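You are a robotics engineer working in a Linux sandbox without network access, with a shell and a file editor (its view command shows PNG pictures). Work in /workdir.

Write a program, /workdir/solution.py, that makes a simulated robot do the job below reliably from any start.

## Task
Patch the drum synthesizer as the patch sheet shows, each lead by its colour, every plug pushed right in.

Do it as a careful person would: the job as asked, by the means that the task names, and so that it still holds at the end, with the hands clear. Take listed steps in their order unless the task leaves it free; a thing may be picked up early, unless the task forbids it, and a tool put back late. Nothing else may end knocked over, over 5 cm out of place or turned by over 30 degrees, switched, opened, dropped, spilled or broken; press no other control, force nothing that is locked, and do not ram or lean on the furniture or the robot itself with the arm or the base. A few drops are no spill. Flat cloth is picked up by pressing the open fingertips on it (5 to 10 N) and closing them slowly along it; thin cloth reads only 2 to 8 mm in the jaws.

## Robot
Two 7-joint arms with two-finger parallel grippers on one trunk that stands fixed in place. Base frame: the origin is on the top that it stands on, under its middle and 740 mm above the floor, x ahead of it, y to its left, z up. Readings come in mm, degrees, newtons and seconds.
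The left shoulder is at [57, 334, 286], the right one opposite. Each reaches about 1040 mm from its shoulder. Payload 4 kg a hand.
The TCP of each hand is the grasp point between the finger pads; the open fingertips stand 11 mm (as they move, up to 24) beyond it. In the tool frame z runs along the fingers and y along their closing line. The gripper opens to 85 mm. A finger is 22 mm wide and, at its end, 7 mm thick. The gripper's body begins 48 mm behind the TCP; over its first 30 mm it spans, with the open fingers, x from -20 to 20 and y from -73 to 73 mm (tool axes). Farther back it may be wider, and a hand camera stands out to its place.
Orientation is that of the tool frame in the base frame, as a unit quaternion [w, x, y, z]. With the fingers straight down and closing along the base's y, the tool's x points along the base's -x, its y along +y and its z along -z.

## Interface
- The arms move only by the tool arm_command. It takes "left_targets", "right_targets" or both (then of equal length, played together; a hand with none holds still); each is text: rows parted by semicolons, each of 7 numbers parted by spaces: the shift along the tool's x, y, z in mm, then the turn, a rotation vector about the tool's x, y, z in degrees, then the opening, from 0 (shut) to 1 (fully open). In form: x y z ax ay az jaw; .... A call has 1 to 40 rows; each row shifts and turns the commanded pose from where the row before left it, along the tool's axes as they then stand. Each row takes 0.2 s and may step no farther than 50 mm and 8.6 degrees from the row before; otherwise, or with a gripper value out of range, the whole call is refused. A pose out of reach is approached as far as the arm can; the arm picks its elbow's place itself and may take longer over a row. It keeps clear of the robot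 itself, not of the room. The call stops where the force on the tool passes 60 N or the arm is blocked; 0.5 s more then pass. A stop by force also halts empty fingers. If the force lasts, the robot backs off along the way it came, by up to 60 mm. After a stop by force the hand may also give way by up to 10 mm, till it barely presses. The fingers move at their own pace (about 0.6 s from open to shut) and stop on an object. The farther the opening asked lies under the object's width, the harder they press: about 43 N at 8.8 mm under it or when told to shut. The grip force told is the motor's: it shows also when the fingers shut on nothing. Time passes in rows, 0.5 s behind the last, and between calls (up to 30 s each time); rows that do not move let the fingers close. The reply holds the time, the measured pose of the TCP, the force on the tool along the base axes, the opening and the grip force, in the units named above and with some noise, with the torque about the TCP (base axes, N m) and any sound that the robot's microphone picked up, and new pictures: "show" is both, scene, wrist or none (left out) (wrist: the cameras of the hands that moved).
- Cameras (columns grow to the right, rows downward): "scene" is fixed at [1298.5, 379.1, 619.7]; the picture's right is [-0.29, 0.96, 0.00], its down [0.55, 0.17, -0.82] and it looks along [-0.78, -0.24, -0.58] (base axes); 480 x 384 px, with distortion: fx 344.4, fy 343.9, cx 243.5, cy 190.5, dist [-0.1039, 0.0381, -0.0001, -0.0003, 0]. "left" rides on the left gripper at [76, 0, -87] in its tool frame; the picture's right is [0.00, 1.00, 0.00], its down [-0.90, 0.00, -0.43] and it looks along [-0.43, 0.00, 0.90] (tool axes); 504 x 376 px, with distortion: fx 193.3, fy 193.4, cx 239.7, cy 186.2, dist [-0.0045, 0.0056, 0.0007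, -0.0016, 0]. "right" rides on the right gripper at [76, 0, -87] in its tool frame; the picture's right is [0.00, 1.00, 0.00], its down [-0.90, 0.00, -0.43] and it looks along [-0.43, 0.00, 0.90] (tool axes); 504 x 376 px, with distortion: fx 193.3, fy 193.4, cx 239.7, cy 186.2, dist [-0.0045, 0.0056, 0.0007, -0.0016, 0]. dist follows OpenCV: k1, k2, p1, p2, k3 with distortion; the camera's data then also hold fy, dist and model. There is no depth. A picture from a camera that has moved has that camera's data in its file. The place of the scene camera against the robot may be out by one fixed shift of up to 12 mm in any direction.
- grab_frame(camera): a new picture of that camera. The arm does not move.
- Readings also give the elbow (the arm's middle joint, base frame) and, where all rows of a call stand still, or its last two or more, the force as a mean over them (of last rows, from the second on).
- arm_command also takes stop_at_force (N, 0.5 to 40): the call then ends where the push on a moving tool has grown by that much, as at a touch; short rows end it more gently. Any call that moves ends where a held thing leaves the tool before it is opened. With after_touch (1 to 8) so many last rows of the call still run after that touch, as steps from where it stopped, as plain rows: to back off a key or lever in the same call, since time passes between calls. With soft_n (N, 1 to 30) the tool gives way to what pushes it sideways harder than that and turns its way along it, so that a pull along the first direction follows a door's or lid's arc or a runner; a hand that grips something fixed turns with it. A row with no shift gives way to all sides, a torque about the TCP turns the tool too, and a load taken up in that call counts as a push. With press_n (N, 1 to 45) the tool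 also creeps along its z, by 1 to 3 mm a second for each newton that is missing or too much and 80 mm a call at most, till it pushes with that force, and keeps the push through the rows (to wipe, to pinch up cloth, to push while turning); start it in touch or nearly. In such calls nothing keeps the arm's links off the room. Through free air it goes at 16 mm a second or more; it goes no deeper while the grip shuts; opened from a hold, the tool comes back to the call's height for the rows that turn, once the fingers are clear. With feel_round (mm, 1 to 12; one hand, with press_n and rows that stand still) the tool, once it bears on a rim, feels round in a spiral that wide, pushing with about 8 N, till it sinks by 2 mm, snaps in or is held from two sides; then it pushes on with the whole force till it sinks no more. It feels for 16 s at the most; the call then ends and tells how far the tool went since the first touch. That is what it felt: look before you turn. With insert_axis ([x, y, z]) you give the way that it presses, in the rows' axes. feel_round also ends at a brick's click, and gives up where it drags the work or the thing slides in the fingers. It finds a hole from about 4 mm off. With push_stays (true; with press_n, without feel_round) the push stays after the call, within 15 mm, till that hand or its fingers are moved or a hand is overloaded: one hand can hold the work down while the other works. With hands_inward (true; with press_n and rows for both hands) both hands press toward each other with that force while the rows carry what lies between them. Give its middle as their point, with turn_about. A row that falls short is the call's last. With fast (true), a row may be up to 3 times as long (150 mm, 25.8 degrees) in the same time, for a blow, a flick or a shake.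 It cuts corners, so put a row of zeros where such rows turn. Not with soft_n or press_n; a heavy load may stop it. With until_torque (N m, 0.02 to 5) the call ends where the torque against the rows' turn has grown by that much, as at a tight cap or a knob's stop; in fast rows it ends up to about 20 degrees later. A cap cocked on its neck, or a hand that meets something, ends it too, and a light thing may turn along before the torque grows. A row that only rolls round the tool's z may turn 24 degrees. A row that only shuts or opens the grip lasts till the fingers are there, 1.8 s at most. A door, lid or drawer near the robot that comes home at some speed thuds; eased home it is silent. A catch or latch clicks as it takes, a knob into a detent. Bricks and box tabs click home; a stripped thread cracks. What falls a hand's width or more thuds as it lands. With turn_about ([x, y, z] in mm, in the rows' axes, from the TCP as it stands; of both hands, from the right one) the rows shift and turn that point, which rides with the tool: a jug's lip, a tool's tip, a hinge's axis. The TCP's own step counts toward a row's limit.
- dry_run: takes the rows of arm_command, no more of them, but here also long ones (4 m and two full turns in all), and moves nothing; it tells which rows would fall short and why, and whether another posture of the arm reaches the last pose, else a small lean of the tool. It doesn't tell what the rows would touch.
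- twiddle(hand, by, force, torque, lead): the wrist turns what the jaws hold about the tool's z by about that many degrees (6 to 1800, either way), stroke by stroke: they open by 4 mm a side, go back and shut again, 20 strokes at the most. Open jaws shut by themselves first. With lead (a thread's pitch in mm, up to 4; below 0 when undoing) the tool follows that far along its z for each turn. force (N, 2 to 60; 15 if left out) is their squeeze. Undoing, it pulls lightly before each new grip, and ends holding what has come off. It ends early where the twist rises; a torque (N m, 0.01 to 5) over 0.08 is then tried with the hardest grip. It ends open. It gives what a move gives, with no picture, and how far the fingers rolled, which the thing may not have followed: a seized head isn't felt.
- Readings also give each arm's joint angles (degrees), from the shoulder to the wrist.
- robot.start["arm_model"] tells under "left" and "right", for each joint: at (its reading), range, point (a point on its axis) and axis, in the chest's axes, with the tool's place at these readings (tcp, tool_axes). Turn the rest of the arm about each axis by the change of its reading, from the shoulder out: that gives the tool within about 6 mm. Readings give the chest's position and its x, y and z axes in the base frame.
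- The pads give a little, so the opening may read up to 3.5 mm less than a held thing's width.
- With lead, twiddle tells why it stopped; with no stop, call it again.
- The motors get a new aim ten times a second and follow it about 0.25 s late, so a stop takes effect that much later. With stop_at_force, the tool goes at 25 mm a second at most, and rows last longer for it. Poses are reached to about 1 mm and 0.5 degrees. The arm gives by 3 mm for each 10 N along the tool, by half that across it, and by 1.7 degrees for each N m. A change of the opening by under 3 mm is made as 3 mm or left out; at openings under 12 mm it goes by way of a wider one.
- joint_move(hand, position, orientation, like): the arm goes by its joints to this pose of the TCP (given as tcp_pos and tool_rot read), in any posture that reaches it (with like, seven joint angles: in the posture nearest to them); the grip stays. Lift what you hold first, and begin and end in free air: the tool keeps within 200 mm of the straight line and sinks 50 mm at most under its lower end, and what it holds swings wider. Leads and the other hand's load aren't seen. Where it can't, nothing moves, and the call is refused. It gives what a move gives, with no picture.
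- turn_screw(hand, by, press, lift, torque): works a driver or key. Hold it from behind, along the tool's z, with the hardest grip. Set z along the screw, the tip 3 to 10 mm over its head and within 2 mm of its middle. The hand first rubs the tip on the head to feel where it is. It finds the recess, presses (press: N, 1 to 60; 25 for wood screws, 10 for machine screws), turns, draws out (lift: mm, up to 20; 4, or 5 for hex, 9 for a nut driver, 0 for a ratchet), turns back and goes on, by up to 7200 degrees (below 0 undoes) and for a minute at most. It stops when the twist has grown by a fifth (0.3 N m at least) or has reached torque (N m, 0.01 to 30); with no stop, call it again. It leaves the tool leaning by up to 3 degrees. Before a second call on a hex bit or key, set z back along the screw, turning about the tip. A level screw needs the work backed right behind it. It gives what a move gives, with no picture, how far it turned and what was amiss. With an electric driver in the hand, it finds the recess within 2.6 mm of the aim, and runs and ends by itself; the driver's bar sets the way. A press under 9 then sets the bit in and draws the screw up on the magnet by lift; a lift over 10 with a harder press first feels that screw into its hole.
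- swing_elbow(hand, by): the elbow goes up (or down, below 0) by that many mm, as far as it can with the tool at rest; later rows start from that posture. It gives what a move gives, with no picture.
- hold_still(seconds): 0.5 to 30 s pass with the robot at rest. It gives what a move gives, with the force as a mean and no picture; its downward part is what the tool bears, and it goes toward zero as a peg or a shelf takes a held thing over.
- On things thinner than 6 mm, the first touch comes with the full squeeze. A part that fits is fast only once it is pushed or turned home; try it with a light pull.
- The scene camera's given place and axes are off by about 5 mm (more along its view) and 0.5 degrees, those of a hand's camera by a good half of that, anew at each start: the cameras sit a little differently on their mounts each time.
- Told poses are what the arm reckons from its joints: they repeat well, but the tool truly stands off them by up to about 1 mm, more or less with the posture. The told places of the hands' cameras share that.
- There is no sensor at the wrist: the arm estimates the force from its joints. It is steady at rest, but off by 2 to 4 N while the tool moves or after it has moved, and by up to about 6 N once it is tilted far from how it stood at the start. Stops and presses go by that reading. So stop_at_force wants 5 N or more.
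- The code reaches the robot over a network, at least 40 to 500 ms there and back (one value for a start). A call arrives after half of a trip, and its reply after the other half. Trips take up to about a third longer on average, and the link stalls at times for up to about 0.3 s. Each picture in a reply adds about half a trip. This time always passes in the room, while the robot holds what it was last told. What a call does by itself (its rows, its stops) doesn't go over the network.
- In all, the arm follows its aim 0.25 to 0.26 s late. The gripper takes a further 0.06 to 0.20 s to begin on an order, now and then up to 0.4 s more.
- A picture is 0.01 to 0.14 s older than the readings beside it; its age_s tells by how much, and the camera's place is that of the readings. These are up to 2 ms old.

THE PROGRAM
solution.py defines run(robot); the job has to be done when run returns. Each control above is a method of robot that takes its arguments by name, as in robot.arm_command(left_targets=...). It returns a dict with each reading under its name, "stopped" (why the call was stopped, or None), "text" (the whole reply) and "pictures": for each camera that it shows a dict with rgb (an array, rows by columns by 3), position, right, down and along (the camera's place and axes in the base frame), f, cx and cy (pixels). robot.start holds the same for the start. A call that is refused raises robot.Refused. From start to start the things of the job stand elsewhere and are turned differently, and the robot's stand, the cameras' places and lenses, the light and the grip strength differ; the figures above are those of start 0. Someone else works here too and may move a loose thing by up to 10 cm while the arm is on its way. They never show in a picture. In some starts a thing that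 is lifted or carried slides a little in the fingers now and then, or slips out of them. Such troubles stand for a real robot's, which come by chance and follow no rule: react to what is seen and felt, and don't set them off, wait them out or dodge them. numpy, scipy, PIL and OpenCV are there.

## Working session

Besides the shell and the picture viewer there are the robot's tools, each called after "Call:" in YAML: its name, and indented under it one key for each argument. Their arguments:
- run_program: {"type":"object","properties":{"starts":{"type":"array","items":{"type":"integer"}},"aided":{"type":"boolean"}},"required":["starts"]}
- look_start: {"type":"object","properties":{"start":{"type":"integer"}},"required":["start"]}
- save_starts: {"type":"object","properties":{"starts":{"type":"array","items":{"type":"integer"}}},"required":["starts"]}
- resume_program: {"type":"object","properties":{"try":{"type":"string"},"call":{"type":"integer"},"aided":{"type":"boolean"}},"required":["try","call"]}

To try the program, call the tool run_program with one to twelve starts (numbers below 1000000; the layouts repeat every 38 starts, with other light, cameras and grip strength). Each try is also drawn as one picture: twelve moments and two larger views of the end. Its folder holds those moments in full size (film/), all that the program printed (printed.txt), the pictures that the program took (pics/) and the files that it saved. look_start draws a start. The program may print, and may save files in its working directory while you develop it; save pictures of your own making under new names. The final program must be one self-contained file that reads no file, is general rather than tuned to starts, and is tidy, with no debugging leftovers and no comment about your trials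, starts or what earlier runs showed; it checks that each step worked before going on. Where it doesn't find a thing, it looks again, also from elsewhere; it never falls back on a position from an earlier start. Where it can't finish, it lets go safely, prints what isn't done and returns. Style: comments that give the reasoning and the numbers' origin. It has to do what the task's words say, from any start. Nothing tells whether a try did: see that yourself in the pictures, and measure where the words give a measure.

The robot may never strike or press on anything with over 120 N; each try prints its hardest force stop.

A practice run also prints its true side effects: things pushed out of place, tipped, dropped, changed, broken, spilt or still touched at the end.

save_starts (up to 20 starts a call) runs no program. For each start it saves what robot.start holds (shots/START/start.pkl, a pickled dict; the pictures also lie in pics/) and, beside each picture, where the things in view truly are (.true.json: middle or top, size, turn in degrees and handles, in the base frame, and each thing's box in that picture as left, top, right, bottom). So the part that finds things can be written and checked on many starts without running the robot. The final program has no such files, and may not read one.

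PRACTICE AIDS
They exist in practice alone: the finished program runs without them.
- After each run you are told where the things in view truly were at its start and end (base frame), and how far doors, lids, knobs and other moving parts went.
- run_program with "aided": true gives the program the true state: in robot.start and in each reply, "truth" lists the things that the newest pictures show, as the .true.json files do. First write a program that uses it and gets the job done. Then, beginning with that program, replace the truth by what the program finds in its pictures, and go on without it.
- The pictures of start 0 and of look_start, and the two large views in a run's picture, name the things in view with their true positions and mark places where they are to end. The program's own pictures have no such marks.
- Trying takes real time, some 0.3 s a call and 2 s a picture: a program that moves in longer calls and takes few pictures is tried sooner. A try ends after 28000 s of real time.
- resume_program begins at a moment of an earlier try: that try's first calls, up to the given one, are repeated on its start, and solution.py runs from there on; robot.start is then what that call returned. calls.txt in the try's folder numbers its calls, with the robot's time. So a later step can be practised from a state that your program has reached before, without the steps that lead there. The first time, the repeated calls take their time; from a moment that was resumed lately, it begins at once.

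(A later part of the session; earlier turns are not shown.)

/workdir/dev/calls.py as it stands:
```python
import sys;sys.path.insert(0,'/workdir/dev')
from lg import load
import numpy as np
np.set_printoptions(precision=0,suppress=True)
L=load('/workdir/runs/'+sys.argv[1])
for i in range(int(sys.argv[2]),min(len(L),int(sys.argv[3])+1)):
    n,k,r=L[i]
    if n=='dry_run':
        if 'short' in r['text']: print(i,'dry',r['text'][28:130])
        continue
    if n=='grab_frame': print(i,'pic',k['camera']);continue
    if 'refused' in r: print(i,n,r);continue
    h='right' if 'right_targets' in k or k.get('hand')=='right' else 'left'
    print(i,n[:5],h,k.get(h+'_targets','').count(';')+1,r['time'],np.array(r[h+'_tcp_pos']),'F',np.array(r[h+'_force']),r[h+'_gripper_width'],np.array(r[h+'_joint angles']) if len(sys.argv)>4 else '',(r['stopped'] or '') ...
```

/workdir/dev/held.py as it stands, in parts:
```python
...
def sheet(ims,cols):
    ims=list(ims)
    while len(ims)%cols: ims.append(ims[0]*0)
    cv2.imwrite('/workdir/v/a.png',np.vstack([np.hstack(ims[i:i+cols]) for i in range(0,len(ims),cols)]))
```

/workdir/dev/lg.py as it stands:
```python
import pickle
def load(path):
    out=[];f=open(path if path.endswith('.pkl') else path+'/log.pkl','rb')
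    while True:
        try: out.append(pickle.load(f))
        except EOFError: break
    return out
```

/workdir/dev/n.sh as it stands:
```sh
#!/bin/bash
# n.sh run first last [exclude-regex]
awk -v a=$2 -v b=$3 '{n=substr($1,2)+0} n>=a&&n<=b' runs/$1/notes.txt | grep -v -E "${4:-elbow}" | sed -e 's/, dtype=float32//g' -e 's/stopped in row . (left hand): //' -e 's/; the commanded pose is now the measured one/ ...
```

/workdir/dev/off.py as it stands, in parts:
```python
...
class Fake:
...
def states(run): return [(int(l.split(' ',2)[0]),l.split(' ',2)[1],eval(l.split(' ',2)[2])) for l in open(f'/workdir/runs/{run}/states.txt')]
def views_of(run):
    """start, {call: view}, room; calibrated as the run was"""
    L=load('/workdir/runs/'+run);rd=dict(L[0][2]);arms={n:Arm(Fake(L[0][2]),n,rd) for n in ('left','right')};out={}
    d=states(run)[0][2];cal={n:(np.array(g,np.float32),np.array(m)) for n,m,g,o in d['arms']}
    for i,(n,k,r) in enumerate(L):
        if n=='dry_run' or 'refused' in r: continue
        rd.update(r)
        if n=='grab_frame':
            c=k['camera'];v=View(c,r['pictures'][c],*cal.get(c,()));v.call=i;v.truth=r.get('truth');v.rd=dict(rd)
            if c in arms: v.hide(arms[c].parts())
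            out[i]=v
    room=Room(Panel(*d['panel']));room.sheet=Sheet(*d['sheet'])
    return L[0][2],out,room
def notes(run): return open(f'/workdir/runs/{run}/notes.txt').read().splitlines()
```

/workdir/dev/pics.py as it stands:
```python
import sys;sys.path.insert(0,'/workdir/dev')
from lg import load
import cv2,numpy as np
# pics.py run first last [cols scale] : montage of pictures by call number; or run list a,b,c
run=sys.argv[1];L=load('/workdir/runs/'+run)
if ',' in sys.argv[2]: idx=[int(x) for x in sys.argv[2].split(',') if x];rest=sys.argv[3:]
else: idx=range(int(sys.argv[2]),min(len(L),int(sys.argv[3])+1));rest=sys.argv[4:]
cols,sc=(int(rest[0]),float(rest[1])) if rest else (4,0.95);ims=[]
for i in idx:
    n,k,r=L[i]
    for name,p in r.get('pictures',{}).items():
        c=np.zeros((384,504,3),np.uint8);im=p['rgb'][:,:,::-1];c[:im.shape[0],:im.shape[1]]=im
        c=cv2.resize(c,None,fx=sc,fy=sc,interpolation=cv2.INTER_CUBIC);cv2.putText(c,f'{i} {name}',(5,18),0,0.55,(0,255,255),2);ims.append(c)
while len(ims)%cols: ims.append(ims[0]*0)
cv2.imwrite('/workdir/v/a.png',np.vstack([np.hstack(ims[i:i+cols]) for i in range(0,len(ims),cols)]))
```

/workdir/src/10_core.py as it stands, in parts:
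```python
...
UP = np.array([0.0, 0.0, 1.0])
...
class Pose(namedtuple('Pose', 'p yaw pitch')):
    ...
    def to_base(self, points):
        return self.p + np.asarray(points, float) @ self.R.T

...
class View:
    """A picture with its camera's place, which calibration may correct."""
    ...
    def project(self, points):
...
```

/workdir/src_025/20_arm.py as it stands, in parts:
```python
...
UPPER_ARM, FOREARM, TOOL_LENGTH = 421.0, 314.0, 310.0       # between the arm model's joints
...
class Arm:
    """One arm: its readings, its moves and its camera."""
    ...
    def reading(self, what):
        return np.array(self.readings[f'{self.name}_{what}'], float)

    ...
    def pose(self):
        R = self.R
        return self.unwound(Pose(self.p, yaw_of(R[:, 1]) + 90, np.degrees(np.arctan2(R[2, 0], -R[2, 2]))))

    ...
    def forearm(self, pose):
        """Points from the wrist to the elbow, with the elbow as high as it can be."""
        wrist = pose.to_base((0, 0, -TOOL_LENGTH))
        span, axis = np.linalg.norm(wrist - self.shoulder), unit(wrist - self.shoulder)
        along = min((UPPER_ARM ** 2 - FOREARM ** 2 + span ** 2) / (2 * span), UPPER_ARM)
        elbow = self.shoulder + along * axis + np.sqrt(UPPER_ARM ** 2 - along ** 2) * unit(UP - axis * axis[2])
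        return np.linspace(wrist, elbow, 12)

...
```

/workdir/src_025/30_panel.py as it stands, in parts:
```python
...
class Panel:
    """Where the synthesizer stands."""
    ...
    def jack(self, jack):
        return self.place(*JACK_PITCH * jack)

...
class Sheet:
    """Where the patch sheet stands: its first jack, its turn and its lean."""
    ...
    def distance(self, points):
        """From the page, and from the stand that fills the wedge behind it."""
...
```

```bash
cd /workdir; cat > /tmp/q.py <<'E'
exec(open('/workdir/dev/off.py').read())
for run in sorted(glob.glob('runs/025_*')+glob.glob('runs/024_*')):
    run=run[5:]
    d=states(run)[0][2];sheet=Sheet(*d['sheet'])
    f=open(f'runs/{run}/log.pkl','rb');i=-1;rows=[]
    while True:
        try:n,k,r=pickle.load(f)
        except Exception:break
        i+=1
        if i==0: arm=Arm(Fake(r),'left',dict(r))
        if 'left_elbow' not in r or i<30: continue
        arm.readings.update(r);e=arm.reading('elbow');w=arm.pose.to_base((0,0,-TOOL_LENGTH))
        up=sheet.distance(np.linspace(arm.shoulder,e,30)).min();fo=sheet.distance(np.linspace(w,e,30)).min()
        em=arm.forearm(arm.pose)[-1];upm=sheet.distance(np.linspace(arm.shoulder,em,30)).min()
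        st=r.get('stopped') or ''
        if 'blocked' in st: print(run,i,'BLOCKED up %.0f (model %.0f) fore %.0f span %.0f'%(up,upm,fo,np.linalg.norm(w-arm.shoulder)),st[28:90],e,arm.p)
        else: rows.append((up,fo,upm,np.linalg.norm(w-arm.shoulder)))
    rows=np.array(rows);print(run,'min free up %.0f fore %.0f model up %.0f maxspan %.0f'%(*rows[:,:3].min(0),rows[:,3].max()))
print(arm.shoulder)
E
python /tmp/q.py
```

```text
024_start1 min free up 51 fore 85 model up 55 maxspan 728
024_start10 min free up -1 fore 80 model up 63 maxspan 723
024_start2 929 BLOCKED up 41 (model 35) fore 284 span 740 : the arm was blocked (upper arm on something outside); the co [294.9 -13.9 341.8] [544.7 -38.8 139.3]
024_start2 min free up 43 fore 69 model up 34 maxspan 740
024_start28 min free up 47 fore 87 model up 57 maxspan 724
024_start3 min free up 53 fore 91 model up 51 maxspan 722
024_start31 min free up 46 fore 79 model up 43 maxspan 733
024_start5 min free up 50 fore 89 model up 48 maxspan 729
024_start6 min free up 56 fore 90 model up 55 maxspan 738
024_start7 min free up 54 fore 89 model up 50 maxspan 741
024_start8 min free up 51 fore 81 model up 49 maxspan 740
025_start47 min free up 51 fore 87 model up 53 maxspan 735
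025_start49 min free up 51 fore 77 model up 45 maxspan 736
025_start50 min free up 44 fore 76 model up 49 maxspan 721
025_start51 min free up 58 fore 82 model up 55 maxspan 728
025_start53 min free up 44 fore 84 model up 35 maxspan 736
025_start54 655 BLOCKED up 39 (model 68) fore 274 span 719 : the arm was blocked (upper arm on something outside); the co [415.1 110.1 340.1] [809.4 336.1 235.1]
025_start54 656 BLOCKED up 39 (model 68) fore 274 span 719 : the arm was blocked (upper arm on something outside); the co [415.1 110.1 340.1] [809.4 334.8 229.8]
025_start54 719 BLOCKED up 46 (model 47) fore 204 span 728 : the arm was blocked (upper arm on something outside); the co [474.  280.1 345.9] [784.7 394.2 108.8]
025_start54 720 BLOCKED up 45 (model 39) fore 206 span 733 : the arm was blocked (upper arm on something outside); the co [472.9 274.1 342.8] [786.2 394.6 115.5]
025_start54 788 BLOCKED up 45 (model 48) fore 195 span 717 : the arm was blocked (upper arm on something outside); the co [475.  292.9 342. ] [763.6 408.5  78.8]
025_start54 789 BLOCKED up 46 (model 48) fore 194 span 717 : the arm was blocked (upper arm on something outside); the co [474.9 294.  343. ] [764.4 411.3  79.1]
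025_start54 851 BLOCKED up 45 (model 46) fore 201 span 722 : the arm was blocked (upper arm on something outside); the co [474.1 281.9 343. ] [742.5 418.3  96. ]
025_start54 852 BLOCKED up 45 (model 44) fore 201 span 724 : the arm was blocked (upper arm on something outside); the co [474.2 282.2 342. ] [744.  416.9  94.3]
025_start54 min free up 44 fore 87 model up 48 maxspan 736
025_start55 min free up 61 fore 83 model up 59 maxspan 730
025_start56 min free up 49 fore 81 model up 51 maxspan 730
025_start57 479 BLOCKED up 72 (model 110) fore 80 span 454 : the arm was blocked (forearm on something outside); the comm [154.1 -76.1 344.2] [491.9  80.5 187.9]
025_start57 min free up 31 fore 39 model up 63 maxspan 730
025_start58 min free up 59 fore 89 model up 58 maxspan 741
025_start59 min free up 52 fore 82 model up 49 maxspan 729
025_start63 min free up 56 fore 84 model up 49 maxspan 732
[ 56.2 333.8 285.7]
```

```bash
cd /workdir; dev/n.sh 025_start47 440 800 "elbow|stop F|inspect \(" 200 | grep -v -E "follow|held" | head -42
```

```text
#440 928s stop F [749.3 155.3 116.5] -139.65 0.15 [-0.9 -0.8 -0.3] to [749.1 155.6 106.5]
#440 928s touch 3.00 5 12 10.80 [-0.9 -0.8 -0.3]
#447 940s comb -1 1.50 20 [-1.7 -2.4 0.1]
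#452 949s stop F [749.7 155. 116.5] -139.51 0.20 [-1.2 0.4 1. ] to [749.1 155.6 106.5]
#452 949s touch 3.00 5 0 10.80 [-1.2 0.4 1. ]
#454 953s press 1.10 8.00 [ 0.3 -0.6] [-17.2 4.6 41.6] 
#463 979s stop F [749.2 154.8 116.1] -139.51 0.07 [-1.9 0.5 1.3] to [749.1 155.6 106.5]
#463 979s touch 2.60 10 12 11.20 [-1.9 0.5 1.3]
#467 988s stop [758.5 143.6 122.4] -49.54 0.17 [-1.7 -0.9 -0.8] to [762.1 140.3 122.7]
#468 989s stop [759.4 142.3 122.7] -49.54 0.62 [-1.2 -0.5 -0.6] to [762.1 140.3 122.7]
#469 992s stop the force on the tool changed by as muc [761.7 140.8 88.8] -49.54 0.16 [-1.5 -0.6 1.5] to [762.1 140.3 82.5]
#470 994s stop F [761.9 140.6 88.7] -49.54 0.06 [-2.7 -1.3 1.7] to [762.1 140.3 82.5]
#473 998s stop F [757.6 145.7 88.8] -49.69 -0.09 [-0.9 -0.9 0.9] to [757.6 145.7 82.5]
#474 999s stop F [757.8 145.5 88.8] -49.69 0.16 [-0.3 -0.8 1.5] to [757.6 145.7 82.5]
#476 1002s stop [762.1 139.3 94.9] -49.54 0.22 [-0.7 -0.2 -0.6] to [769.9 131.2 95.2]
#477 1003s stop [762.3 137.2 95.2] -49.54 0.26 [-0.6 0. -0.5] to [769.9 131.2 95.2]
#478 1005s stop [763.7 135.2 88.2] -49.54 0.72 [ 0. -0.1 -1. ] to [769.9 131.2 82.5]
#479 1006s stop [764.1 134. 87.3] -49.54 0.82 [-0.6 -0.1 -1.2] to [769.9 131.2 82.5]
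#480 1007s TROUBLE purple left hand out of reach, approached as far as the arm can: row 1 (row 1: joint 4 at its end (1 is at the shoulder); short by 6.0 mm and 1.0 degrees)
#491 1012s stop [762.8 134.3 106.8] -49.54 1.14 [ 0.1 0.7 -0.9] to [764.1 134.3 117.1]
#492 1013s stop [761.6 134.7 112.3] -49.54 1.14 [-0.3 0.6 -0.9] to [764.1 134.3 117.1]
#492 1013s unfold from [761.6 134.7 112.3] [ 16.8 78.2 73.9 1.7 106.1 -100.3 -145.6]
#493 1026s unfolded [609.4 132.8 400. ] [ 8.9 29.4 -13.4 53.1 -0.5 84.6 27.3]
#493 1026s === step red
#501 1036s seen red [(5.9, ([250., -58., 7.]), 3, -1, ([2.7, 2.9])), (5.4, ([ 287., -106., 8.]), 3, -3, ([2.4, 2.5]))]
#503 1036s plan direct 0 Grasp(lean=63, skew=0, flipped=False, handle='barrel', bite=(6.561358703100728))
#508 1051s take red [250.3 -58.3 7.3] [ 71.3 -70.1 1.8] [-0. -0.2 -0. ] [2.7]
#511 1057s grip 14.00 43.1 6.16 [-0.2 0.1 -0.5] [-1.6 0.7 0.7]
#514 1061s carry (1, 0) -125.00 190.00 0 []
#530 1102s stop F [574. 180. 112.4] -141.46 -0.25 [-1.2 0.3 2.1] to [574. 179.9 106.5]
#530 1102s touch -1.10 5 0 10.40 [-1.2 0.3 2.1]
#532 1105s press -0.80 8.00 [ 0.5 -0.1] [-16.3 5.7 45.6] 
#541 1130s stop F [574.5 179.5 112.8] -141.93 0.04 [-2.1 -0.6 1.2] to [574. 179.9 106.5]
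#541 1130s touch -0.70 10 12 10.80 [-2.1 -0.6 1.2]
#547 1198s stop F [574.3 180.1 112.3] -141.93 -0.22 [-0.8 -1.7 0.8] to [574. 179.9 106.5]
#547 1198s touch -1.20 5 60 10.80 [-0.8 -1.7 0.8]
#551 1210s === step red
#559 1220s seen red [(6.5, ([294., -67., 7.]), 82, -1, ([3.1, 3.1]))]
#561 1220s plan barrel 0 Grasp(lean=20, skew=0, flipped=False, handle='barrel', bite=(6.3960492135196105))
#565 1234s take red [293.7 -67.1 7.3] [82.9 55.9 1.7] [ 0.1 0.2 -0. ] [2.8]
#568 1241s grip 13.60 42.8 6.39 [ 0.3 -0.1 0.3] [-0.8 -0.8 -0.9]
#570 1245s lay [-230. -60. 18.] -101.85 25
```

```bash
cd /workdir; grep -E "=== " runs/025_start49/notes.txt | tr '\n' ' ' | cut -c1-900; echo; dev/n.sh 025_start49 700 1020 "elbow|stop F|stop the force|follow" 190 | head -90
```

```text
#28 45s === step blue #174 447s === step blue #224 551s === step green #274 649s === step green #326 764s === step purple #418 996s === step purple #475 1125s === step white #527 1229s === step white #579 1343s === step red #633 1481s === step red #661 1554s === step red #717 1671s === step yellow #852 1955s === step yellow #876 2008s === step yellow #904 2062s === step yellow #980 2210s === step yellow #1003 2283s === step yellow #1028 2334s === step yellow #1053 2391s === step yellow #1078 2440s === step yellow #1103 2491s === step yellow #1128 2541s === step yellow #1153 2593s === inspect 

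#701 1630s stop F [484.2 110.4 121. ] -152.71 -0.05 [-0.7 -1.1 2.5] to [484.5 110.2 106.5]
#701 1630s touch 7.50 5 0 10.70 [-0.7 -1.1 2.5]
#703 1633s press 1.40 8.10 [-0. -0.] [-14.1 6.1 44.8] heard: snap
#712 1658s stop F [485.1 109.9 114.9] -152.71 -0.03 [-1. -0.7 1.4] to [484.5 110.2 106.5]
#712 1658s touch 1.40 10 12 10.70 [-1. -0.7 1.4]
#716 1665s stop the force on the tool changed by as muc [484.3 110.4 211.2] -152.71 0.17 [-0.3 -0.1 0. ] to [484.3 110.3 325. ]
#717 1671s === step yellow
#726 1696s seen yellow [(5.2, ([-234., 100., 19.]), 4, -3, ([2.4, 1.9]))]
#728 1696s plan direct 0 Grasp(lean=58, skew=0, flipped=False, handle='barrel', bite=(6.883861503248797))
#732 1704s take yellow [-234.2 100.7 18.8] [ 79. -61. 5.6] [ 0.6 -0.9 0. ] [1.6]
#735 1710s grip 14.10 34.1 5.65 [-1.5 -2.2 1.5] [0.1 1.1 1.8]
#738 1711s carry (1, 1) -110.00 190.00 0 []
#741 1725s held yellow [-0.6 0.1 -0.5] [-0. 0. -0.8] -0.81
#744 1728s held yellow [-0.5 0.1 -0.5] [ 0.8 0.5 -1.4] -2.00
#748 1738s entry (1, 1) -34.00 [-2. -1.8 -9.3] [ 0.5 -0.2 -0.3] [-1.6 0.2 1.3] 14.10 it sank and bears again, or is held from
#749 1748s entry (1, 1) -34.00 [ 0.2 0.6 -18.7] [-0.3 -2. -1.1] [0.2 0.5 1.3] 14.10 it sank and bears again, or is held from
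#755 1756s stop F [557.6 120.5 125.5] -133.33 -0.11 [-0.9 -1.1 1.3] to [557.3 120.5 106.5]
#755 1756s touch 12.00 5 0 10.70 [-0.9 -1.1 1.3]
#757 1759s press 11.60 8.10 [ 0.2 -0.7] [-11.8 5.3 44.7] 
#758 1761s boost 3.90 8.10 [-7.8 4.3 35.7] None
#767 1786s stop F [557.7 120.7 118.7] -133.33 0.15 [-0.5 0.4 2. ] to [557.3 120.5 106.5]
#767 1786s touch 5.20 10 12 10.70 [-0.5 0.4 2. ]
#772 1793s stop F [543.4 106.4 90.8] -132.87 0.12 [-0.3 -0.4 2.5] to [543.6 105.9 82.5]
#773 1794s stop F [543.8 105.4 90.7] -133.48 0.15 [-0.8 -0.2 2.2] to [543.6 105.9 82.5]
#776 1798s stop F [548.4 110.2 91.5] -133.33 -0.26 [-1.8 -0.7 1.7] to [548.4 111. 82.5]
#777 1799s stop F [548.4 110.2 91.1] -133.33 -0.38 [-1.6 -0.5 2.5] to [548.4 111. 82.5]
#780 1804s stop F [535.5 96.4 90.8] -133.33 0.12 [ 0.4 -1.7 1.7] to [535.4 97.1 82.5]
#781 1805s stop F [535.5 97.4 91.1] -132.87 0.09 [-0.7 -0.2 1.7] to [535.4 97.1 82.5]
#783 1810s comb -1 7.10 32 [-2.7 -4.9 0.5]
#788 1818s stop F [557.9 120.2 118.8] -133.23 -0.11 [-0.3 0.6 1.1] to [557.3 120.5 106.5]
#788 1818s touch 5.30 5 0 11.10 [-0.3 0.6 1.1]
#790 1822s press 3.00 8.10 [0.2 0.1] [-14.1 8. 43.9] heard: snap
#799 1847s stop F [557.3 121. 118.8] -133.23 -0.05 [-0.3 -0.3 1.4] to [557.3 120.5 106.5]
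#799 1847s touch 5.30 10 12 10.70 [-0.3 -0.3 1.4]
#804 1859s stop F [573.2 107.7 95. ] -43.33 0.06 [0.2 0.1 2.2] to [571.9 106.8 82.5]
#805 1860s stop F [572.9 106.4 93.9] -43.43 0.04 [-0.1 0.2 2.7] to [571.9 106.8 82.5]
#808 1864s stop F [568. 111.2 94.4] -42.92 -0.04 [ 0.2 -1.6 2.4] to [566.8 111.6 82.5]
#809 1865s stop F [567.5 111.5 94.2] -43.33 0.53 [ 1.7 -1. 3. ] to [566.8 111.6 82.5]
#812 1870s stop F [581.6 98.3 87.2] -43.07 -0.02 [-0.2 0.6 2. ] to [580.7 98.6 82.5]
#813 1872s stop F [581.9 98.3 87.1] -43.07 0.17 [0.2 1.2 2.1] to [580.7 98.6 82.5]
#815 1876s stop F [569.1 109.6 89.6] -43.33 0.47 [ 1.2 -1.7 -0.3] to [547.1 130. 88.6]
#816 1877s stop F [568.4 111.8 89.2] -43.54 0.36 [ 2.8 -1.2 1.2] to [547.1 130. 88.6]
#816 1877s comb -1 3.10 32 [ 2.8 -1.2 1.2]
#817 1878s stop F [567.2 112.6 89.3] -43.07 0.11 [ 2.2 -0.2 1.5] to [557.3 120.5 123.5]
#818 1880s stop F [567. 113. 89.1] -43.18 -0.26 [ 0.6 -0.8 2.1] to [557.3 120.5 123.5]
#820 1882s stop F [566.4 112.7 90.3] -43.43 -0.68 [ 2.8 -0.4 0.8] to [557.3 120.5 123.8]
#821 1883s stop F [566.1 113.4 91.4] -42.96 -0.17 [ 2.5 -0.9 0.6] to [557.3 120.5 123.8]
#824 1887s stop F [563.9 113.9 94.9] -43.07 -0.32 [ 3.1 -0.2 0.3] to [557.3 120.5 128.8]
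#825 1888s stop F [564. 113.8 97.1] -43.07 -0.32 [ 2.6 0.9 -0.1] to [557.3 120.5 128.8]
#828 1897s stop F [563.1 115. 101.2] -42.92 -0.08 [ 1.6 -0.7 -0.1] to [557.3 120.5 134.8]
#829 1898s stop F [562.5 114.9 104.2] -42.96 -0.04 [ 1.8 0.6 -0.7] to [557.3 120.5 134.8]
#830 1904s touch -9.10 16 0 14.80 [ 2.8 -1.5 -1. ]
#839 1915s stop F [558.1 119.6 122.2] -42.96 0.45 [ 2.3 -1. 0.9] to [557.3 120.5 106.5]
#839 1915s touch 8.70 10 0 11.10 [ 2.3 -1. 0.9]
#841 1917s press 9.00 6.70 [-0.1 -0.3] [ 2. -1.9 0. ] 
#842 1919s boost 4.70 6.30 [-5.3 0.3 20.9] None
#848 1939s stop F [556.9 120.7 115.1] -42.96 -0.11 [ 2.6 -1.3 1.3] to [557.3 120.5 106.5]
#848 1939s touch 1.60 5 12 11.10 [ 2.6 -1.3 1.3]
#852 1955s === step yellow
#863 1976s seen yellow [(5.5, ([-155., 84., 18.]), -55, -1, ([2.5, 2.8]))]
#865 1976s plan direct 0 Grasp(lean=63, skew=20, flipped=False, handle='barrel', bite=(6.410483191284033))
#869 1991s stop [437. -40.4 159.3] -78.60 63.55 [ 1.8 -0.3 0. ] to [435.9 -40.4 92.5]
#870 1992s stop [437. -40.2 156.5] -78.62 63.13 [ 2.6 -0.7 0. ] to [435.9 -40.4 92.5]
#870 1992s TROUBLE yellow something holds the hand back
#875 2001s unfold from [436.8 -40. 399.8] [151.5 -12.6 130. 112.8 -69.8 45.8 107.4]
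#876 2008s unfolded [563.7 106.8 399. ] [ 14.6 23.1 -10.2 62.8 -1. 80.1 20. ]
#876 2008s === step yellow
#886 2024s seen yellow [(5.6, ([-155., 84., 19.]), -56, -2, ([2.4, 2.7]))]
#889 2024s plan barrel 0 Grasp(lean=20, skew=0, flipped=False, handle='barrel', bite=(6.425990506601851))
#894 2038s take yellow [-154.6 82.6 18.5] [-15.6 -98.7 4.1] [-0.4 1.4 -0.1] [2.8]
#897 2045s grip 14.10 34.0 5.79 [ 2.1 -0.5 1.1] [ 1.5 -2.6 3.2]
#899 2048s lay [-230. 90. 18.] -81.25 25
#904 2062s === step yellow
#915 2083s seen yellow [(5.5, ([-209., 79., 20.]), -63, 3, ([2.5, 2.6]))]
#918 2083s plan direct 0 Grasp(lean=63, skew=0, flipped=False, handle='barrel', bite=(8.518553402755776))
#922 2098s take yellow [-211.1 80. 19.9] [-27.2 -96. -5.9] [-1.2 -2.2 -0.2] [2.7]
#925 2105s grip 13.70 33.6 7.73 [0.5 0. 0.8] [ 3.9 -2.3 1.5]
#928 2108s carry (3, 0) -125.00 190.00 0 [153]
#931 2129s held yellow [-1. -0.3 -1.6] [ 0.1 -0.6 -2.2] -1.66
#934 2133s held yellow [-1.3 -0.2 -2.2] [-0.6 -0.3 -2.6] -1.07
#937 2133s carry (3, 0) -155.00 190.00 0 [120]
#939 2139s held yellow [-1.3 -0.6 -1.9] [-1.1 -0.8 -2.1] -0.32
#942 2143s held yellow [-1.4 -0.6 -2.1] [ 1.6 -0.9 -3.7] -4.45
#945 2143s carry (3, 0) -125.00 190.00 0 [153]
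#947 2149s held yellow [-1.1 -0.1 -1.8] [ 0. -0.1 -2.4] -1.73
#950 2152s held yellow [-1.1 -0.2 -1.8] [-0. -0.3 -2.4] -1.62
#953 2152s carry (3, 0) -155.00 190.00 0 [120]
#955 2158s held yellow [-1.2 -0.7 -1.8] [-0.5 -0.8 -2.1] -0.99
#958 2162s held yellow [-1.1 -0.6 -1.8] [ 0.1 -0.6 -2.4] -1.65
#959 2162s TROUBLE yellow the pin does not find the jack
```

```bash
cd /workdir; dev/n.sh 025_start49 925 1200 "elbow|stop F|stop the force|held|carry" 190 | head -48; python dev/pics.py 025_start49 741,744,931,934,939,942,862,863 4 0.9
```

```text
#925 2105s grip 13.70 33.6 7.73 [0.5 0. 0.8] [ 3.9 -2.3 1.5]
#931 2129s follow failed
#934 2133s follow failed
#939 2139s follow failed
#942 2143s follow failed
#947 2149s follow failed
#950 2152s follow failed
#955 2158s follow failed
#958 2162s follow failed
#959 2162s TROUBLE yellow the pin does not find the jack
#960 2162s lay [-230. 60. 18.] -87.20 25
#961 2169s stop the force on the tool changed by as muc [546.2 166.1 161.7] -157.65 -8.82 [1.5 0.6 1.3] to [383.5 -82.9 160.8]
#962 2170s stop F [542.1 161.9 161.4] -157.35 -7.92 [ 2.3 2. -0.8] to [383.5 -82.9 160.8]
#964 2172s lay [-230. 150. 18.] -70.02 25
#965 2175s stop F [549.4 160.6 161.2] -153.51 -0.91 [0.5 0. 0.6] to [ 444.2 -141.7 160.8]
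#966 2177s stop F [547.8 157.3 160.8] -152.23 0.17 [ 1.7 1.7 -0.8] to [ 444.2 -141.7 160.8]
#968 2179s lay [-230. -30. 18.] -104.88 25
#969 2182s stop F [536.7 168.6 160.7] -151.71 6.15 [ 2.7 -0.8 -1.9] to [321.8 -25.5 160.9]
#970 2183s stop F [535.1 166.1 159.8] -151.59 7.37 [ 1.7 0. -0.8] to [321.8 -25.5 160.9]
#972 2188s stop F [556.8 183.3 135.1] -151.70 7.73 [-0.6 -3.8 4.4] to [557.3 184.3 117.6]
#973 2190s stop F [556.3 183.5 133.1] -151.69 7.37 [-2.8 -3.7 4.7] to [557.3 184.3 117.6]
#974 2192s recover there is no free place to lay the plug
#979 2204s unfold from [557.4 186.1 400.4] [ 12.1 35. -2.4 40.9 -3.9 109.4 136.3]
#980 2210s unfolded [563.7 106.5 399.9] [15.3 23.2 -9.3 62.3 -1.2 80.6 20.1]
#980 2210s === step yellow
#989 2231s seen yellow [(4.3, ([111., 26., 69.]), -74, -3, ([1.5, 0.3]))]
#991 2231s plan relief 0 Grasp(lean=0, skew=0, flipped=False, handle='relief', bite=(5.474925398335083))
#995 2251s take yellow [116.2 21.2 68.9] [-40.6 -91.2 5.5] [-0. 6.6 -0.3] [1.7]
#997 2256s stop F [595.2 208.1 99.8] -113.33 2.79 [-0.9 -1.3 4.5] to [592. 206.9 86.8]
#998 2257s stop F [596.5 208.2 98.3] -113.90 3.10 [-0.1 -0.2 4.8] to [592. 206.9 86.8]
#998 2257s TROUBLE yellow the hand did not get down
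#1002 2269s unfold from [597.2 207.1 399.7] [ 22.2 38. 32.6 37.9 156.7 -108.9 -69. ]
#1003 2283s unfolded [563.5 106.5 399.9] [ 14.5 23.2 -10.6 62.5 -0.7 80.4 19.8]
#1003 2283s === step yellow
#1012 2303s seen yellow [(4.7, ([107., 29., 74.]), -81, -25, ([2.2, 0.8]))]
#1014 2303s plan pin 0 Grasp(lean=20, skew=0, flipped=True, handle='pin', bite=(9.0))
#1016 2314s TROUBLE yellow left hand out of reach, approached as far as the arm can: row 13 (row 13: joint 6, 7 at its end (1 is at the shoulder); short by 10.0 mm and 7.0 degrees)
#1027 2317s unfold from [536.3 175. 333.3] [-125.6 -66.2 -55.2 74.5 107.1 -117.8 -175.1]
#1028 2334s unfolded [563.3 106.9 400.3] [ 14.4 23.2 -10.7 62.4 -0.7 80.5 19.4]
#1028 2334s === step yellow
#1037 2355s seen yellow [(4.8, ([107., 28., 75.]), -80, -24, ([2.2, 0.7]))]
#1039 2355s plan pin 0 Grasp(lean=20, skew=0, flipped=True, handle='pin', bite=(9.0))
#1041 2367s TROUBLE yellow left hand out of reach, approached as far as the arm can: row 12 (row 12: joint 6, 7 at its end (1 is at the shoulder); short by 10.0 mm and 7.0 degrees)
#1052 2370s unfold from [535.1 175. 333.8] [-125.1 -66.8 -53.9 75.6 106.7 -117.7 -175. ]
#1053 2391s unfolded [563. 107.1 400.3] [ 13.6 23.2 -12.1 62.6 0. 80.4 19.1]
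#1053 2391s === step yellow
#1062 2412s seen yellow [(4.8, ([107., 29., 73.]), -80, -23, ([2.2, 0.7]))]
#1064 2412s plan pin 0 Grasp(lean=20, skew=0, flipped=True, handle='pin', bite=(9.0))
```

View /workdir/v/a.png

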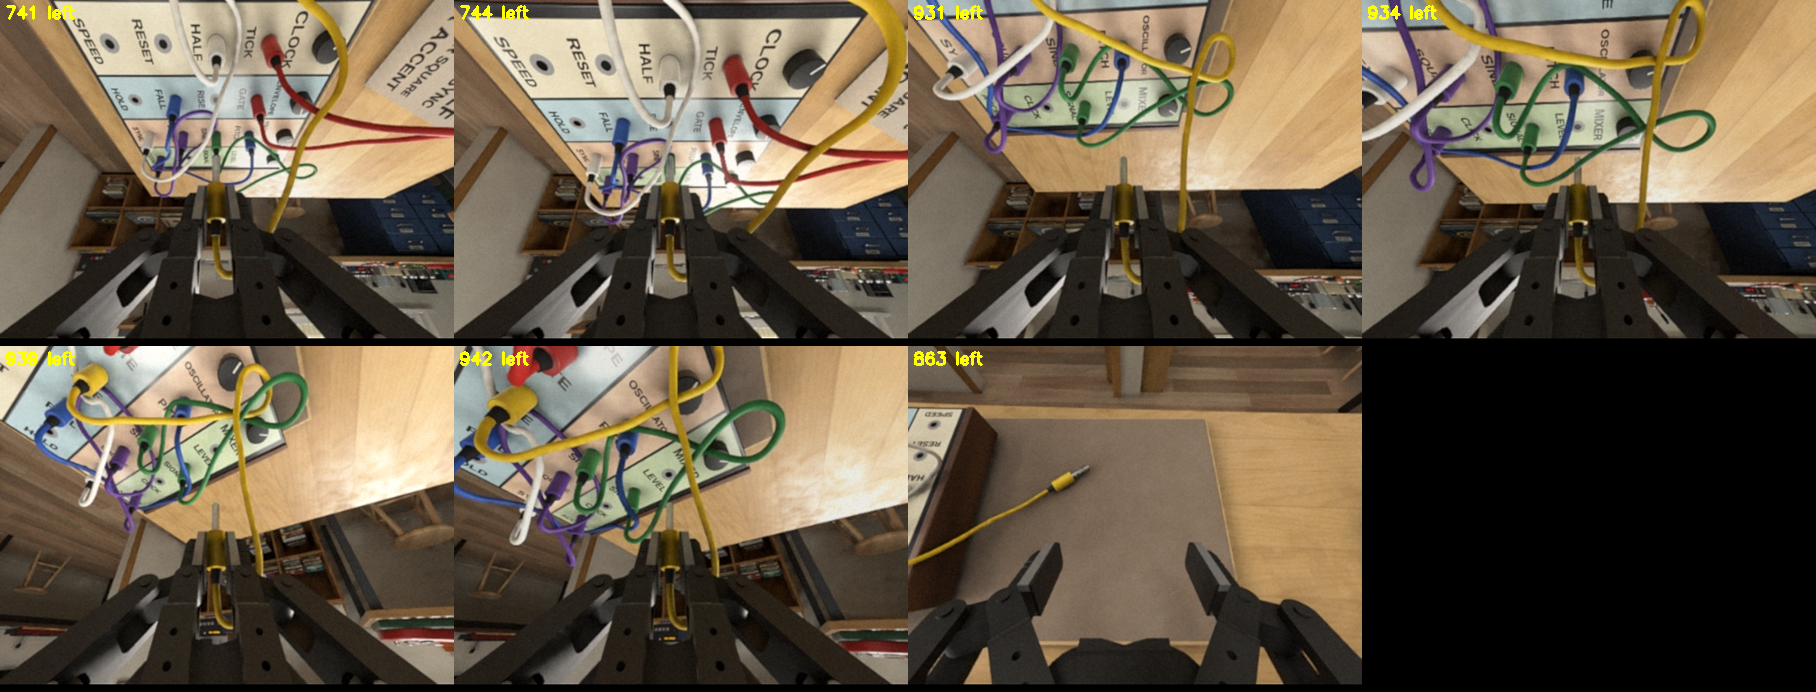

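```bash
cd /workdir; grep -E "=== " runs/025_start58/notes.txt | tr '\n' ' ' | cut -c1-700; echo; grep -E "touch|press|boost|comb|entry|TROUBLE|===|inspect|no relief" runs/025_start58/notes.txt | awk '{n=substr($1,2)+0} n>=225&&n<=1130' | grep -v -E "carry" | sed -e 's/  */ /g' | cut -c1-110 | awk '/===/{print;next} /inspect/{print;next} /TROUBLE/{print;next} {printf "%s %s %s %s %s| ", $1,$3,$4,$5,$6}'
```

```text
#29 47s === step blue #79 125s === step blue #129 215s === step green #183 314s === step green #263 464s === step yellow #483 865s === step yellow #537 977s === step purple #590 1070s === step purple #644 1179s === step red #720 1314s === step red #771 1418s === step white #795 1467s === step white #849 1575s === step white #874 1624s === step white #960 1849s === inspect #1128 2228s === step yellow #1178 2328s === step yellow #1222 2426s === step yellow #1247 2479s === step yellow #1266 2525s === step yellow #1298 2600s === step yellow #1410 2680s === step yellow #1437 2735s === step yellow #1465 2786s === step yellow #1484 2832s === step yellow #1508 2886s === inspect #1539 3026s === inspe

#225 press 10.20 7.80 [1.7| #226 boost -0.20 7.80 [-5.8| #235 touch 1.10 10 12| #243 comb -1 1.50 20| #248 touch 1.30 5 0| #250 press -0.40 8.10 [| #259 touch -0.70 10 12| #263 464s === step yellow
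#294 entry (1, 1) -30.51| #300 touch 10.60 5 0| #302 press 10.30 8.10 [| #303 boost -0.50 8.10 [-6.5| #312 touch 1.00 10 12| #321 comb -1 1.50 20| #326 touch 1.30 5 0| #328 press 0.10 8.10 [| #337 touch 1.40 10 12| #345 comb -1 1.50 20| #352 touch 3.80 5 0| #354 press 2.20 8.10 [| #364 touch 3.60 10 12| #381 comb 1 5.60 32| #386 touch 3.40 5 0| #388 press 2.10 8.10 [| #397 touch 2.80 10 12| #408 comb 1 1.50 13| #413 touch 3.10 5 0| #415 press 1.90 8.10 [| #424 touch 2.90 10 12| #437 comb -1 1.50 13| #442 touch 3.40 5 0| #444 press 2.00 8.10 [| #453 touch 2.60 10 12| #462 comb -1 1.50 20| #468 touch 3.50 5 0| #470 press 1.80 8.10 [| #479 touch 2.80 10 12| #483 865s === step yellow
#515 entry (3, 0) -25.89| #521 touch 11.30 5 0| #523 press 10.00 8.10 [0.7| #524 boost -0.30 8.10 [-8.7| #533 touch -0.50 10 12| #537 977s === step purple
#569 entry (2, 2) -38.33| #575 touch 10.80 5 0| #577 press -0.40 8.10 [| #586 touch -0.90 10 12| #590 1070s === step purple
#622 entry (3, 3) -28.56| #628 touch 9.30 5 0| #630 press 0.00 8.10 [-0.2| #639 touch -0.70 10 12| #644 1179s === step red
#674 entry (1, 0) -26.91| #680 touch 10.50 5 0| #682 press -0.10 8.10 [| #691 touch 3.40 10 12| #700 comb -1 1.50 20| #705 touch 3.80 5 0| #707 press -0.20 8.10 [| #716 touch -0.90 10 12| #720 1314s === step red
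#750 entry (0, 0) -26.85| #756 touch 0.10 5 0| #758 press -0.10 8.10 [| #767 touch -0.60 10 12| #771 1418s === step white
#795 1467s === step white
#827 entry (2, 3) -45.55| #833 touch -0.50 5 0| #835 press -0.30 8.10 [| #844 touch -0.70 10 12| #849 1575s === step white
#874 1624s === step white
#915 entry (0, 1) -42.15| #916 entry (0, 1) -42.15| #922 touch -0.30 5 0| #924 press -0.20 8.10 [| #933 touch 7.70 10 12| #939 touch -0.70 5 0| #941 press -0.20 8.10 [1.3| #950 touch -0.10 10 12| #956 touch -0.70 5 60| #960 1849s === inspect
#986 1974s inspect (1, 2) 4 -0.50 -0.92 3.72 0
#986 1974s inspect (2, 0) 4 -0.50 -0.46 2.72 0
#986 1974s inspect (2, 1) 4 0.00 -0.43 2.54 0
#986 1974s inspect (3, 1) 4 -0.50 -0.13 2.70 0
#986 1974s inspect (1, 1) 4 3.50 0.04 4.99 0
#986 1974s inspect (3, 0) 4 0.00 -0.69 2.62 0
#986 1974s inspect (2, 2) 4 -0.50 -0.67 3.00 0
#986 1974s inspect (3, 3) 4 -0.50 -1.31 4.41 0
#986 1974s inspect (1, 0) 4 0.00 -1.09 4.32 0
#986 1974s inspect (0, 0) 4 0.00 -1.71 5.75 0
#986 1974s inspect (2, 3) 4 -0.50 -4.30 5.71 0
#986 1974s inspect (0, 1) 4 0.00 -4.11 5.94 0
#999 touch 10.70 5 0| #1001 press 2.00 8.10 [3.4| #1008 touch 3.80 5 12| #1025 comb -1 5.40 32| #1031 touch 4.80 5 0| #1033 press 0.90 7.80 [2.3| #1040 touch 3.90 5 12| #1050 comb -1 1.50 20| #1057 touch 4.30 5 0| #1059 press 2.00 8.10 [| #1066 touch 4.90 5 12| #1085 comb 1 33.30 32| #1090 touch 4.20 5 0| #1091 no relief 3.00 | #1111 comb 1 37.10 32| #1116 touch -6.80 5 0| #1122 touch -6.60 5 0| #1123 2212s TROUBLE (1, 1) the plug is not in its jack
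#1128 2228s === step yellow
```

```bash
cd /workdir; ls runs/025_start58/ runs/025_start58/film | tr '\n' ' '; python - <<'E'
exec(open('/workdir/dev/off.py').read())
L=load('/workdir/runs/025_start58')
d=[s for s in states('025_start58') if s[1]=='inspect'][0][2];P=Panel(*d['panel'])
ims=[]
for i,(n,k,r) in enumerate(L):
    if n=='grab_frame' and (283<i<295 or 483<i<520 or 960<i<990 or 1128<i<1140):
        v=View('left',r['pictures']['left'],1,np.array(d['arms'][0][1]));uv=v.project(P.jack((1,1))+UP*10)
        if not(20<uv[0]<484 and 20<uv[1]<356):continue
        c=cv2.getRectSubPix(r['pictures']['left']['rgb'],(100,100),tuple(map(float,uv)))
        c=cv2.resize(c[:,:,::-1],None,fx=3.6,fy=3.6,interpolation=cv2.INTER_CUBIC);cv2.putText(c,str(i),(5,18),0,0.6,(0,0,255),2);ims.append(c)
while len(ims)%5:ims.append(ims[0]*0)
cv2.imwrite('v/a.png',np.vstack([np.hstack(ims[i:i+5]) for i in range(0,len(ims),5)]))
E
```

```text
runs/025_start58/: calls.txt film film.png log.pkl notes.txt pics printed.txt solution.py states.txt  runs/025_start58/film: 00_0s.png 01_84s.png 02_146s.png 03_335s.png 04_525s.png 05_897s.png 06_1118s.png 07_1541s.png 08_1910s.png 09_2609s.png 10_3087s.png 11_3441s.png 
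```

View /workdir/v/a.png

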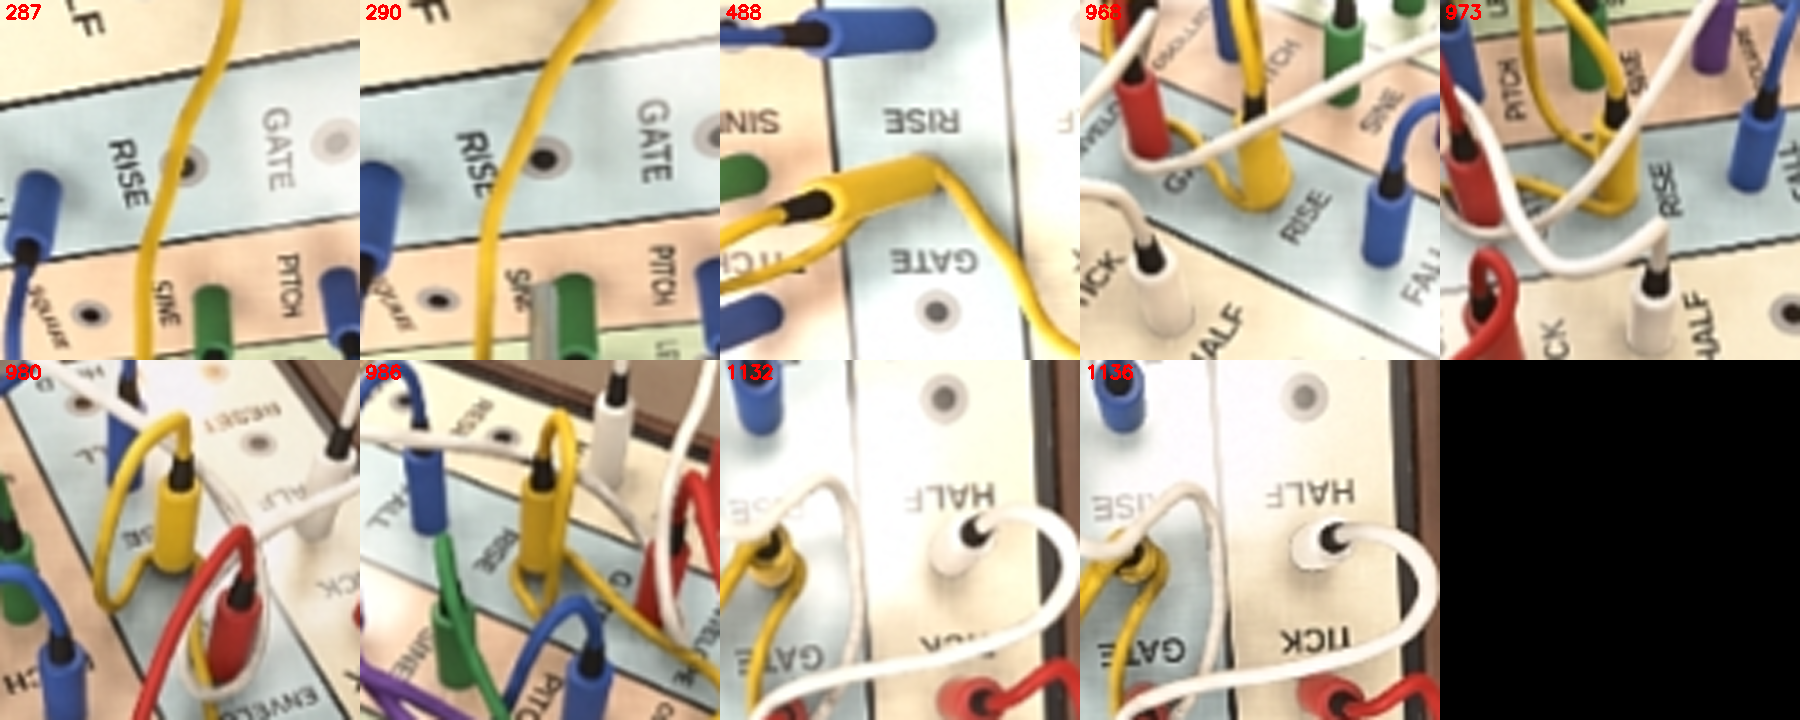

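```bash
cd /workdir; cat > dev/traps.py <<'E'
import glob,re,sys,collections
tot=collections.Counter();tr=collections.Counter()
for run in sorted(sum([glob.glob(f'/workdir/runs/{p}_*') for p in sys.argv[1:]],[])):
    out=[];cur=None;col=None;n=collections.Counter()
    for l in open(run+'/notes.txt'):
        w=l.split()
        if '=== step' in l: col=w[-1];cur=None
        if '=== inspect' in l: cur=None
        if ' entry ' in l:
            j=re.search(r'\((\d), (\d)\)',l).groups();key=col[0]+''.join(j)
            if not cur or cur[0]!=key: cur=[key,[],[],w[0]];out.append(cur)
        if cur and w[2:3]==['comb']: cur[1].append(w[3]+'@'+str(round(float(w[4]))))
        if cur and w[2:3]==['touch'] and w[5]=='12': cur[2].append(float(w[3]))
    for k,c,t,n in out:
        tot[k]+=bool(t);tr[k]+=bool(c)
    print(run.split('/')[-1][:3],run.split('start')[-1],' '.join(k for k,c,t,n in out if t),'|',' ; '.join(f"{k}{n} {' '.join(map(str,t))}" for k,c,t,n in out if c))
print({k:f'{tr[k]}/{tot[k]}' for k in tot})
E
python dev/traps.py 024 025
```

```text
024 1  | g31#213 
024 10  | g31#214  ; p22#392 
024 2  | g31#214  ; p22#392  ; p33#470 
024 28  | 
024 3  | g31#214  ; p33#451 
024 31  | p22#370  ; p33#447 
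024 5  | b12#56 
024 6  | g31#211  ; p22#391 
024 7  | 
024 8  | g31#214  ; p33#443  ; r10#605  ; w01#977 
025 47 b12 b20 g21 g31 y11 y30 p22 p33 r10 r00 w23 w01 | p33#426 3.0 2.6
025 49 b12 b20 g21 g31 p22 p33 w23 w01 r10 r00 y11 | b12#56 1.5 1.6 1.4 1.8 ; p22#358 2.3 1.8 ; y11#748 5.2 5.3 1.6
025 50 b12 b20 g21 g31 y11 y30 p22 p33 r10 r00 w23 w01 | g31#212 9.6 3.3 -0.2
025 51 b12 b20 g21 g31 y11 y30 p22 p33 r10 r00 w23 w01 | 
025 53 b12 b20 g21 g31 y11 y30 p22 p33 r10 r00 w23 w01 | y30#364 2.9 2.9 3.8 3.1 -1.0
025 54 b12 b20 g21 g31 y11 y30 p22 p33 r10 r00 w23 | 
025 55 b12 b20 g21 g31 y11 y30 p22 p33 r10 r00 w23 w01 | g31#218 3.1 -1.2
025 56 b12 b20 g21 g31 y11 y30 p22 p33 r10 r00 w23 | g31#213 3.2 -1.1
025 57 b12 b20 g21 g31 y11 y30 p22 r10 r00 w23 w01 p33 | r10#548 0.5 2.1 2.0 3.1 -0.7
025 58 b12 b20 g21 g31 y11 y30 p22 p33 r10 r00 w23 w01 | g31#217 1.1 -0.7 ; y11#294 1.0 1.4 3.6 2.8 2.9 2.6 2.8 ; r10#674 3.4 -0.9
025 59 b12 b20 g21 g31 y11 y30 p22 p33 r10 r00 w23 w01 | g31#221 2.8 -0.8
025 63 b12 b20 g21 g31 y11 y30 p22 p33 r10 r00 w23 w01 | 
{'b12': '2/12', 'b20': '0/12', 'g21': '0/12', 'g31': '11/12', 'y11': '2/12', 'y30': '1/11', 'p22': '5/12', 'p33': '5/12', 'r10': '3/12', 'r00': '0/12', 'w23': '0/12', 'w01': '1/10'}
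```

```bash
cd /workdir; n=$(grep "step white" runs/025_start56/notes.txt | head -1 | cut -d' ' -f1 | tr -d '#'); dev/n.sh 025_start56 $n 870 "elbow|touch|press|stop F|follow|held|inspect \(" 200 | head -40
```

```text
#574 1158s === step white
#584 1174s seen white [(5.6, ([365., -23., 7.]), 3, 0, ([3. , 3.1])), (5.6, ([402., -70., 7.]), 3, -1, ([3.1, 2.9]))]
#586 1174s plan direct 0 Grasp(lean=63, skew=0, flipped=False, handle='barrel', bite=(6.401122129982594))
#590 1187s take white [366.2 -22.8 7.1] [ 76.3 -64.7 -0.6] [ 0.5 0.6 -0. ] [2.8]
#593 1192s grip 13.90 28.0 6.42 [-0.4 -0. -0.4] [ 0.3 -0.1 1.4]
#596 1194s carry (2, 3) -125.00 190.00 0 []
#612 1226s stop F [701.8 132.5 123.5] -142.08 -0.33 [0.8 0. 2.8] to [701.1 132.6 106.5]
#615 1231s boost -0.50 7.90 [-8.2 3.7 33.8] heard: snap None
#624 1256s stop F [701.5 132.6 113. ] -142.19 0.03 [2.1 0.4 2. ] to [701.1 132.6 106.5]
#630 1322s stop F [701.5 132.1 113. ] -142.08 0.03 [0.4 0.5 2.3] to [701.1 132.6 106.5]
#635 1334s === step white
#682 1426s seen white [(2.7, ([-12., -28., 68.]), 75, 0, ([0.9, 1.6]))]
#684 1426s plan relief 0 Grasp(lean=0, skew=0, flipped=False, handle='relief', bite=(6.297468715290259))
#688 1445s take white [-10.6 -23. 68. ] [78.8 61.5 0.2] [ 4.5 -2. 0. ] [1.8]
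#691 1451s grip 0.00 21.0 5.26 [0.9 0.1 0.7] [ 1.4 -0.3 3.2]
#692 1452s TROUBLE white the plug is not in the fingers
#696 1464s unfold from [480.3 141.2 399.2] [ 27.9 20.1 5.7 64.8 -1.5 94.8 -60.6]
#697 1469s unfolded [602.3 142.6 400.1] [ 9.9 27.3 -10.1 56. -1.7 83.5 25.8]
#697 1469s === step white
#746 1579s seen white [(2.6, ([147., 88., 68.]), -68, 1, ([0.7, 1.3]))]
#753 1596s seen white [(2.5, ([149., 103., 68.]), -48, -1, ([1.4, 1. ]))]
#759 1611s seen white [(2.8, ([-12., -27., 68.]), 73, 0, ([0.8, 1. ]))]
#765 1620s seen white [(2.3, ([172., 73., 72.]), 160, -21, ([1.4, 0.7]))]
#771 1625s seen white [(2.2, ([ 72., 124., 69.]), 131, -5, ([1.3, 0.5]))]
#775 1633s seen white [(2.2, ([-22., 17., 68.]), 83, 0, ([1.8, 0.9]))]
#777 1633s plan direct 0 Grasp(lean=63, skew=0, flipped=False, handle='barrel', bite=(6.3167738422019175))
#782 1653s take white [-17. 12.3 68. ] [77.1 63.7 -0.1] [-0. 6.6 0. ] [1.2]
#782 1653s TROUBLE white the plug is no longer where it was
#786 1663s unfold from [506. 108.9 400.5] [-102.2 -26.3 -148.5 90. -127.5 -73.3 73.2]
#787 1672s unfolded [602.1 142.4 399.6] [ 8.2 27.7 -13.1 55.8 -0.5 83.5 25.1]
#787 1672s === step white
#834 1778s seen white [(2.5, ([ 35., 132., 70.]), -98, -9, ([ 1.1, -0.3]))]
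#841 1788s seen white [(2.4, ([175., 157., 68.]), -95, 0, ([1.2, 0.3]))]
#847 1798s seen white [(2.3, ([171., 73., 73.]), 159, -21, ([1.4, 0.8]))]
#851 1806s seen white [(2.8, ([-13., -27., 68.]), 68, -1, ([1.2, 1.4]))]
#853 1806s plan relief 0 Grasp(lean=0, skew=0, flipped=False, handle='relief', bite=(6.2515982847006715))
#857 1826s take white [-11.5 -22.6 68.4] [85. 52.6 2.4] [ 4.3 -2.1 0.1] [1.8]
#860 1831s grip 0.00 20.1 4.75 [ 0.3 -0.7 1.3] [ 1.2 -1. 3.2]
#861 1832s TROUBLE white the plug is not in the fingers
#865 1844s unfold from [474.8 140.6 399.5] [ 6. 22.3 -31.7 64.9 12.6 95.4 -66.3]
```

```bash
cd /workdir; python dev/pics.py 025_start56 578 660 4 0.9; python - <<'E'
import cv2,glob,numpy as np
fs=sorted(glob.glob('/workdir/runs/025_start56/film/*.png'));print(fs[5:9],cv2.imread(fs[0]).shape)
E
python dev/calls.py 025_start56 593 603 2>&1 | cut -c1-150 | grep -v dry
```

```text
['/workdir/runs/025_start56/film/05_787s.png', '/workdir/runs/025_start56/film/06_986s.png', '/workdir/runs/025_start56/film/07_1357s.png', '/workdir/runs/025_start56/film/08_1674s.png'] (400, 640, 3)
593 arm_c left 1 1192.4 [746. 438.  21.] F [ 0. -0.  1.] 13.9   
594 arm_c left 4 1193.9 [746. 438.  92.] F [ 1.  0. -0.] 13.9   
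597 arm_c left 7 1196.2 [740. 400. 191.] F [-2.  0.  1.] 13.9   
598 arm_c left 33 1208.6 [689. 123. 204.] F [ 3. -1. -2.] 13.9   
599 pic left
601 arm_c left 7 1211.6 [689. 123. 162.] F [ 2. -0. -1.] 13.9   
602 pic left
```

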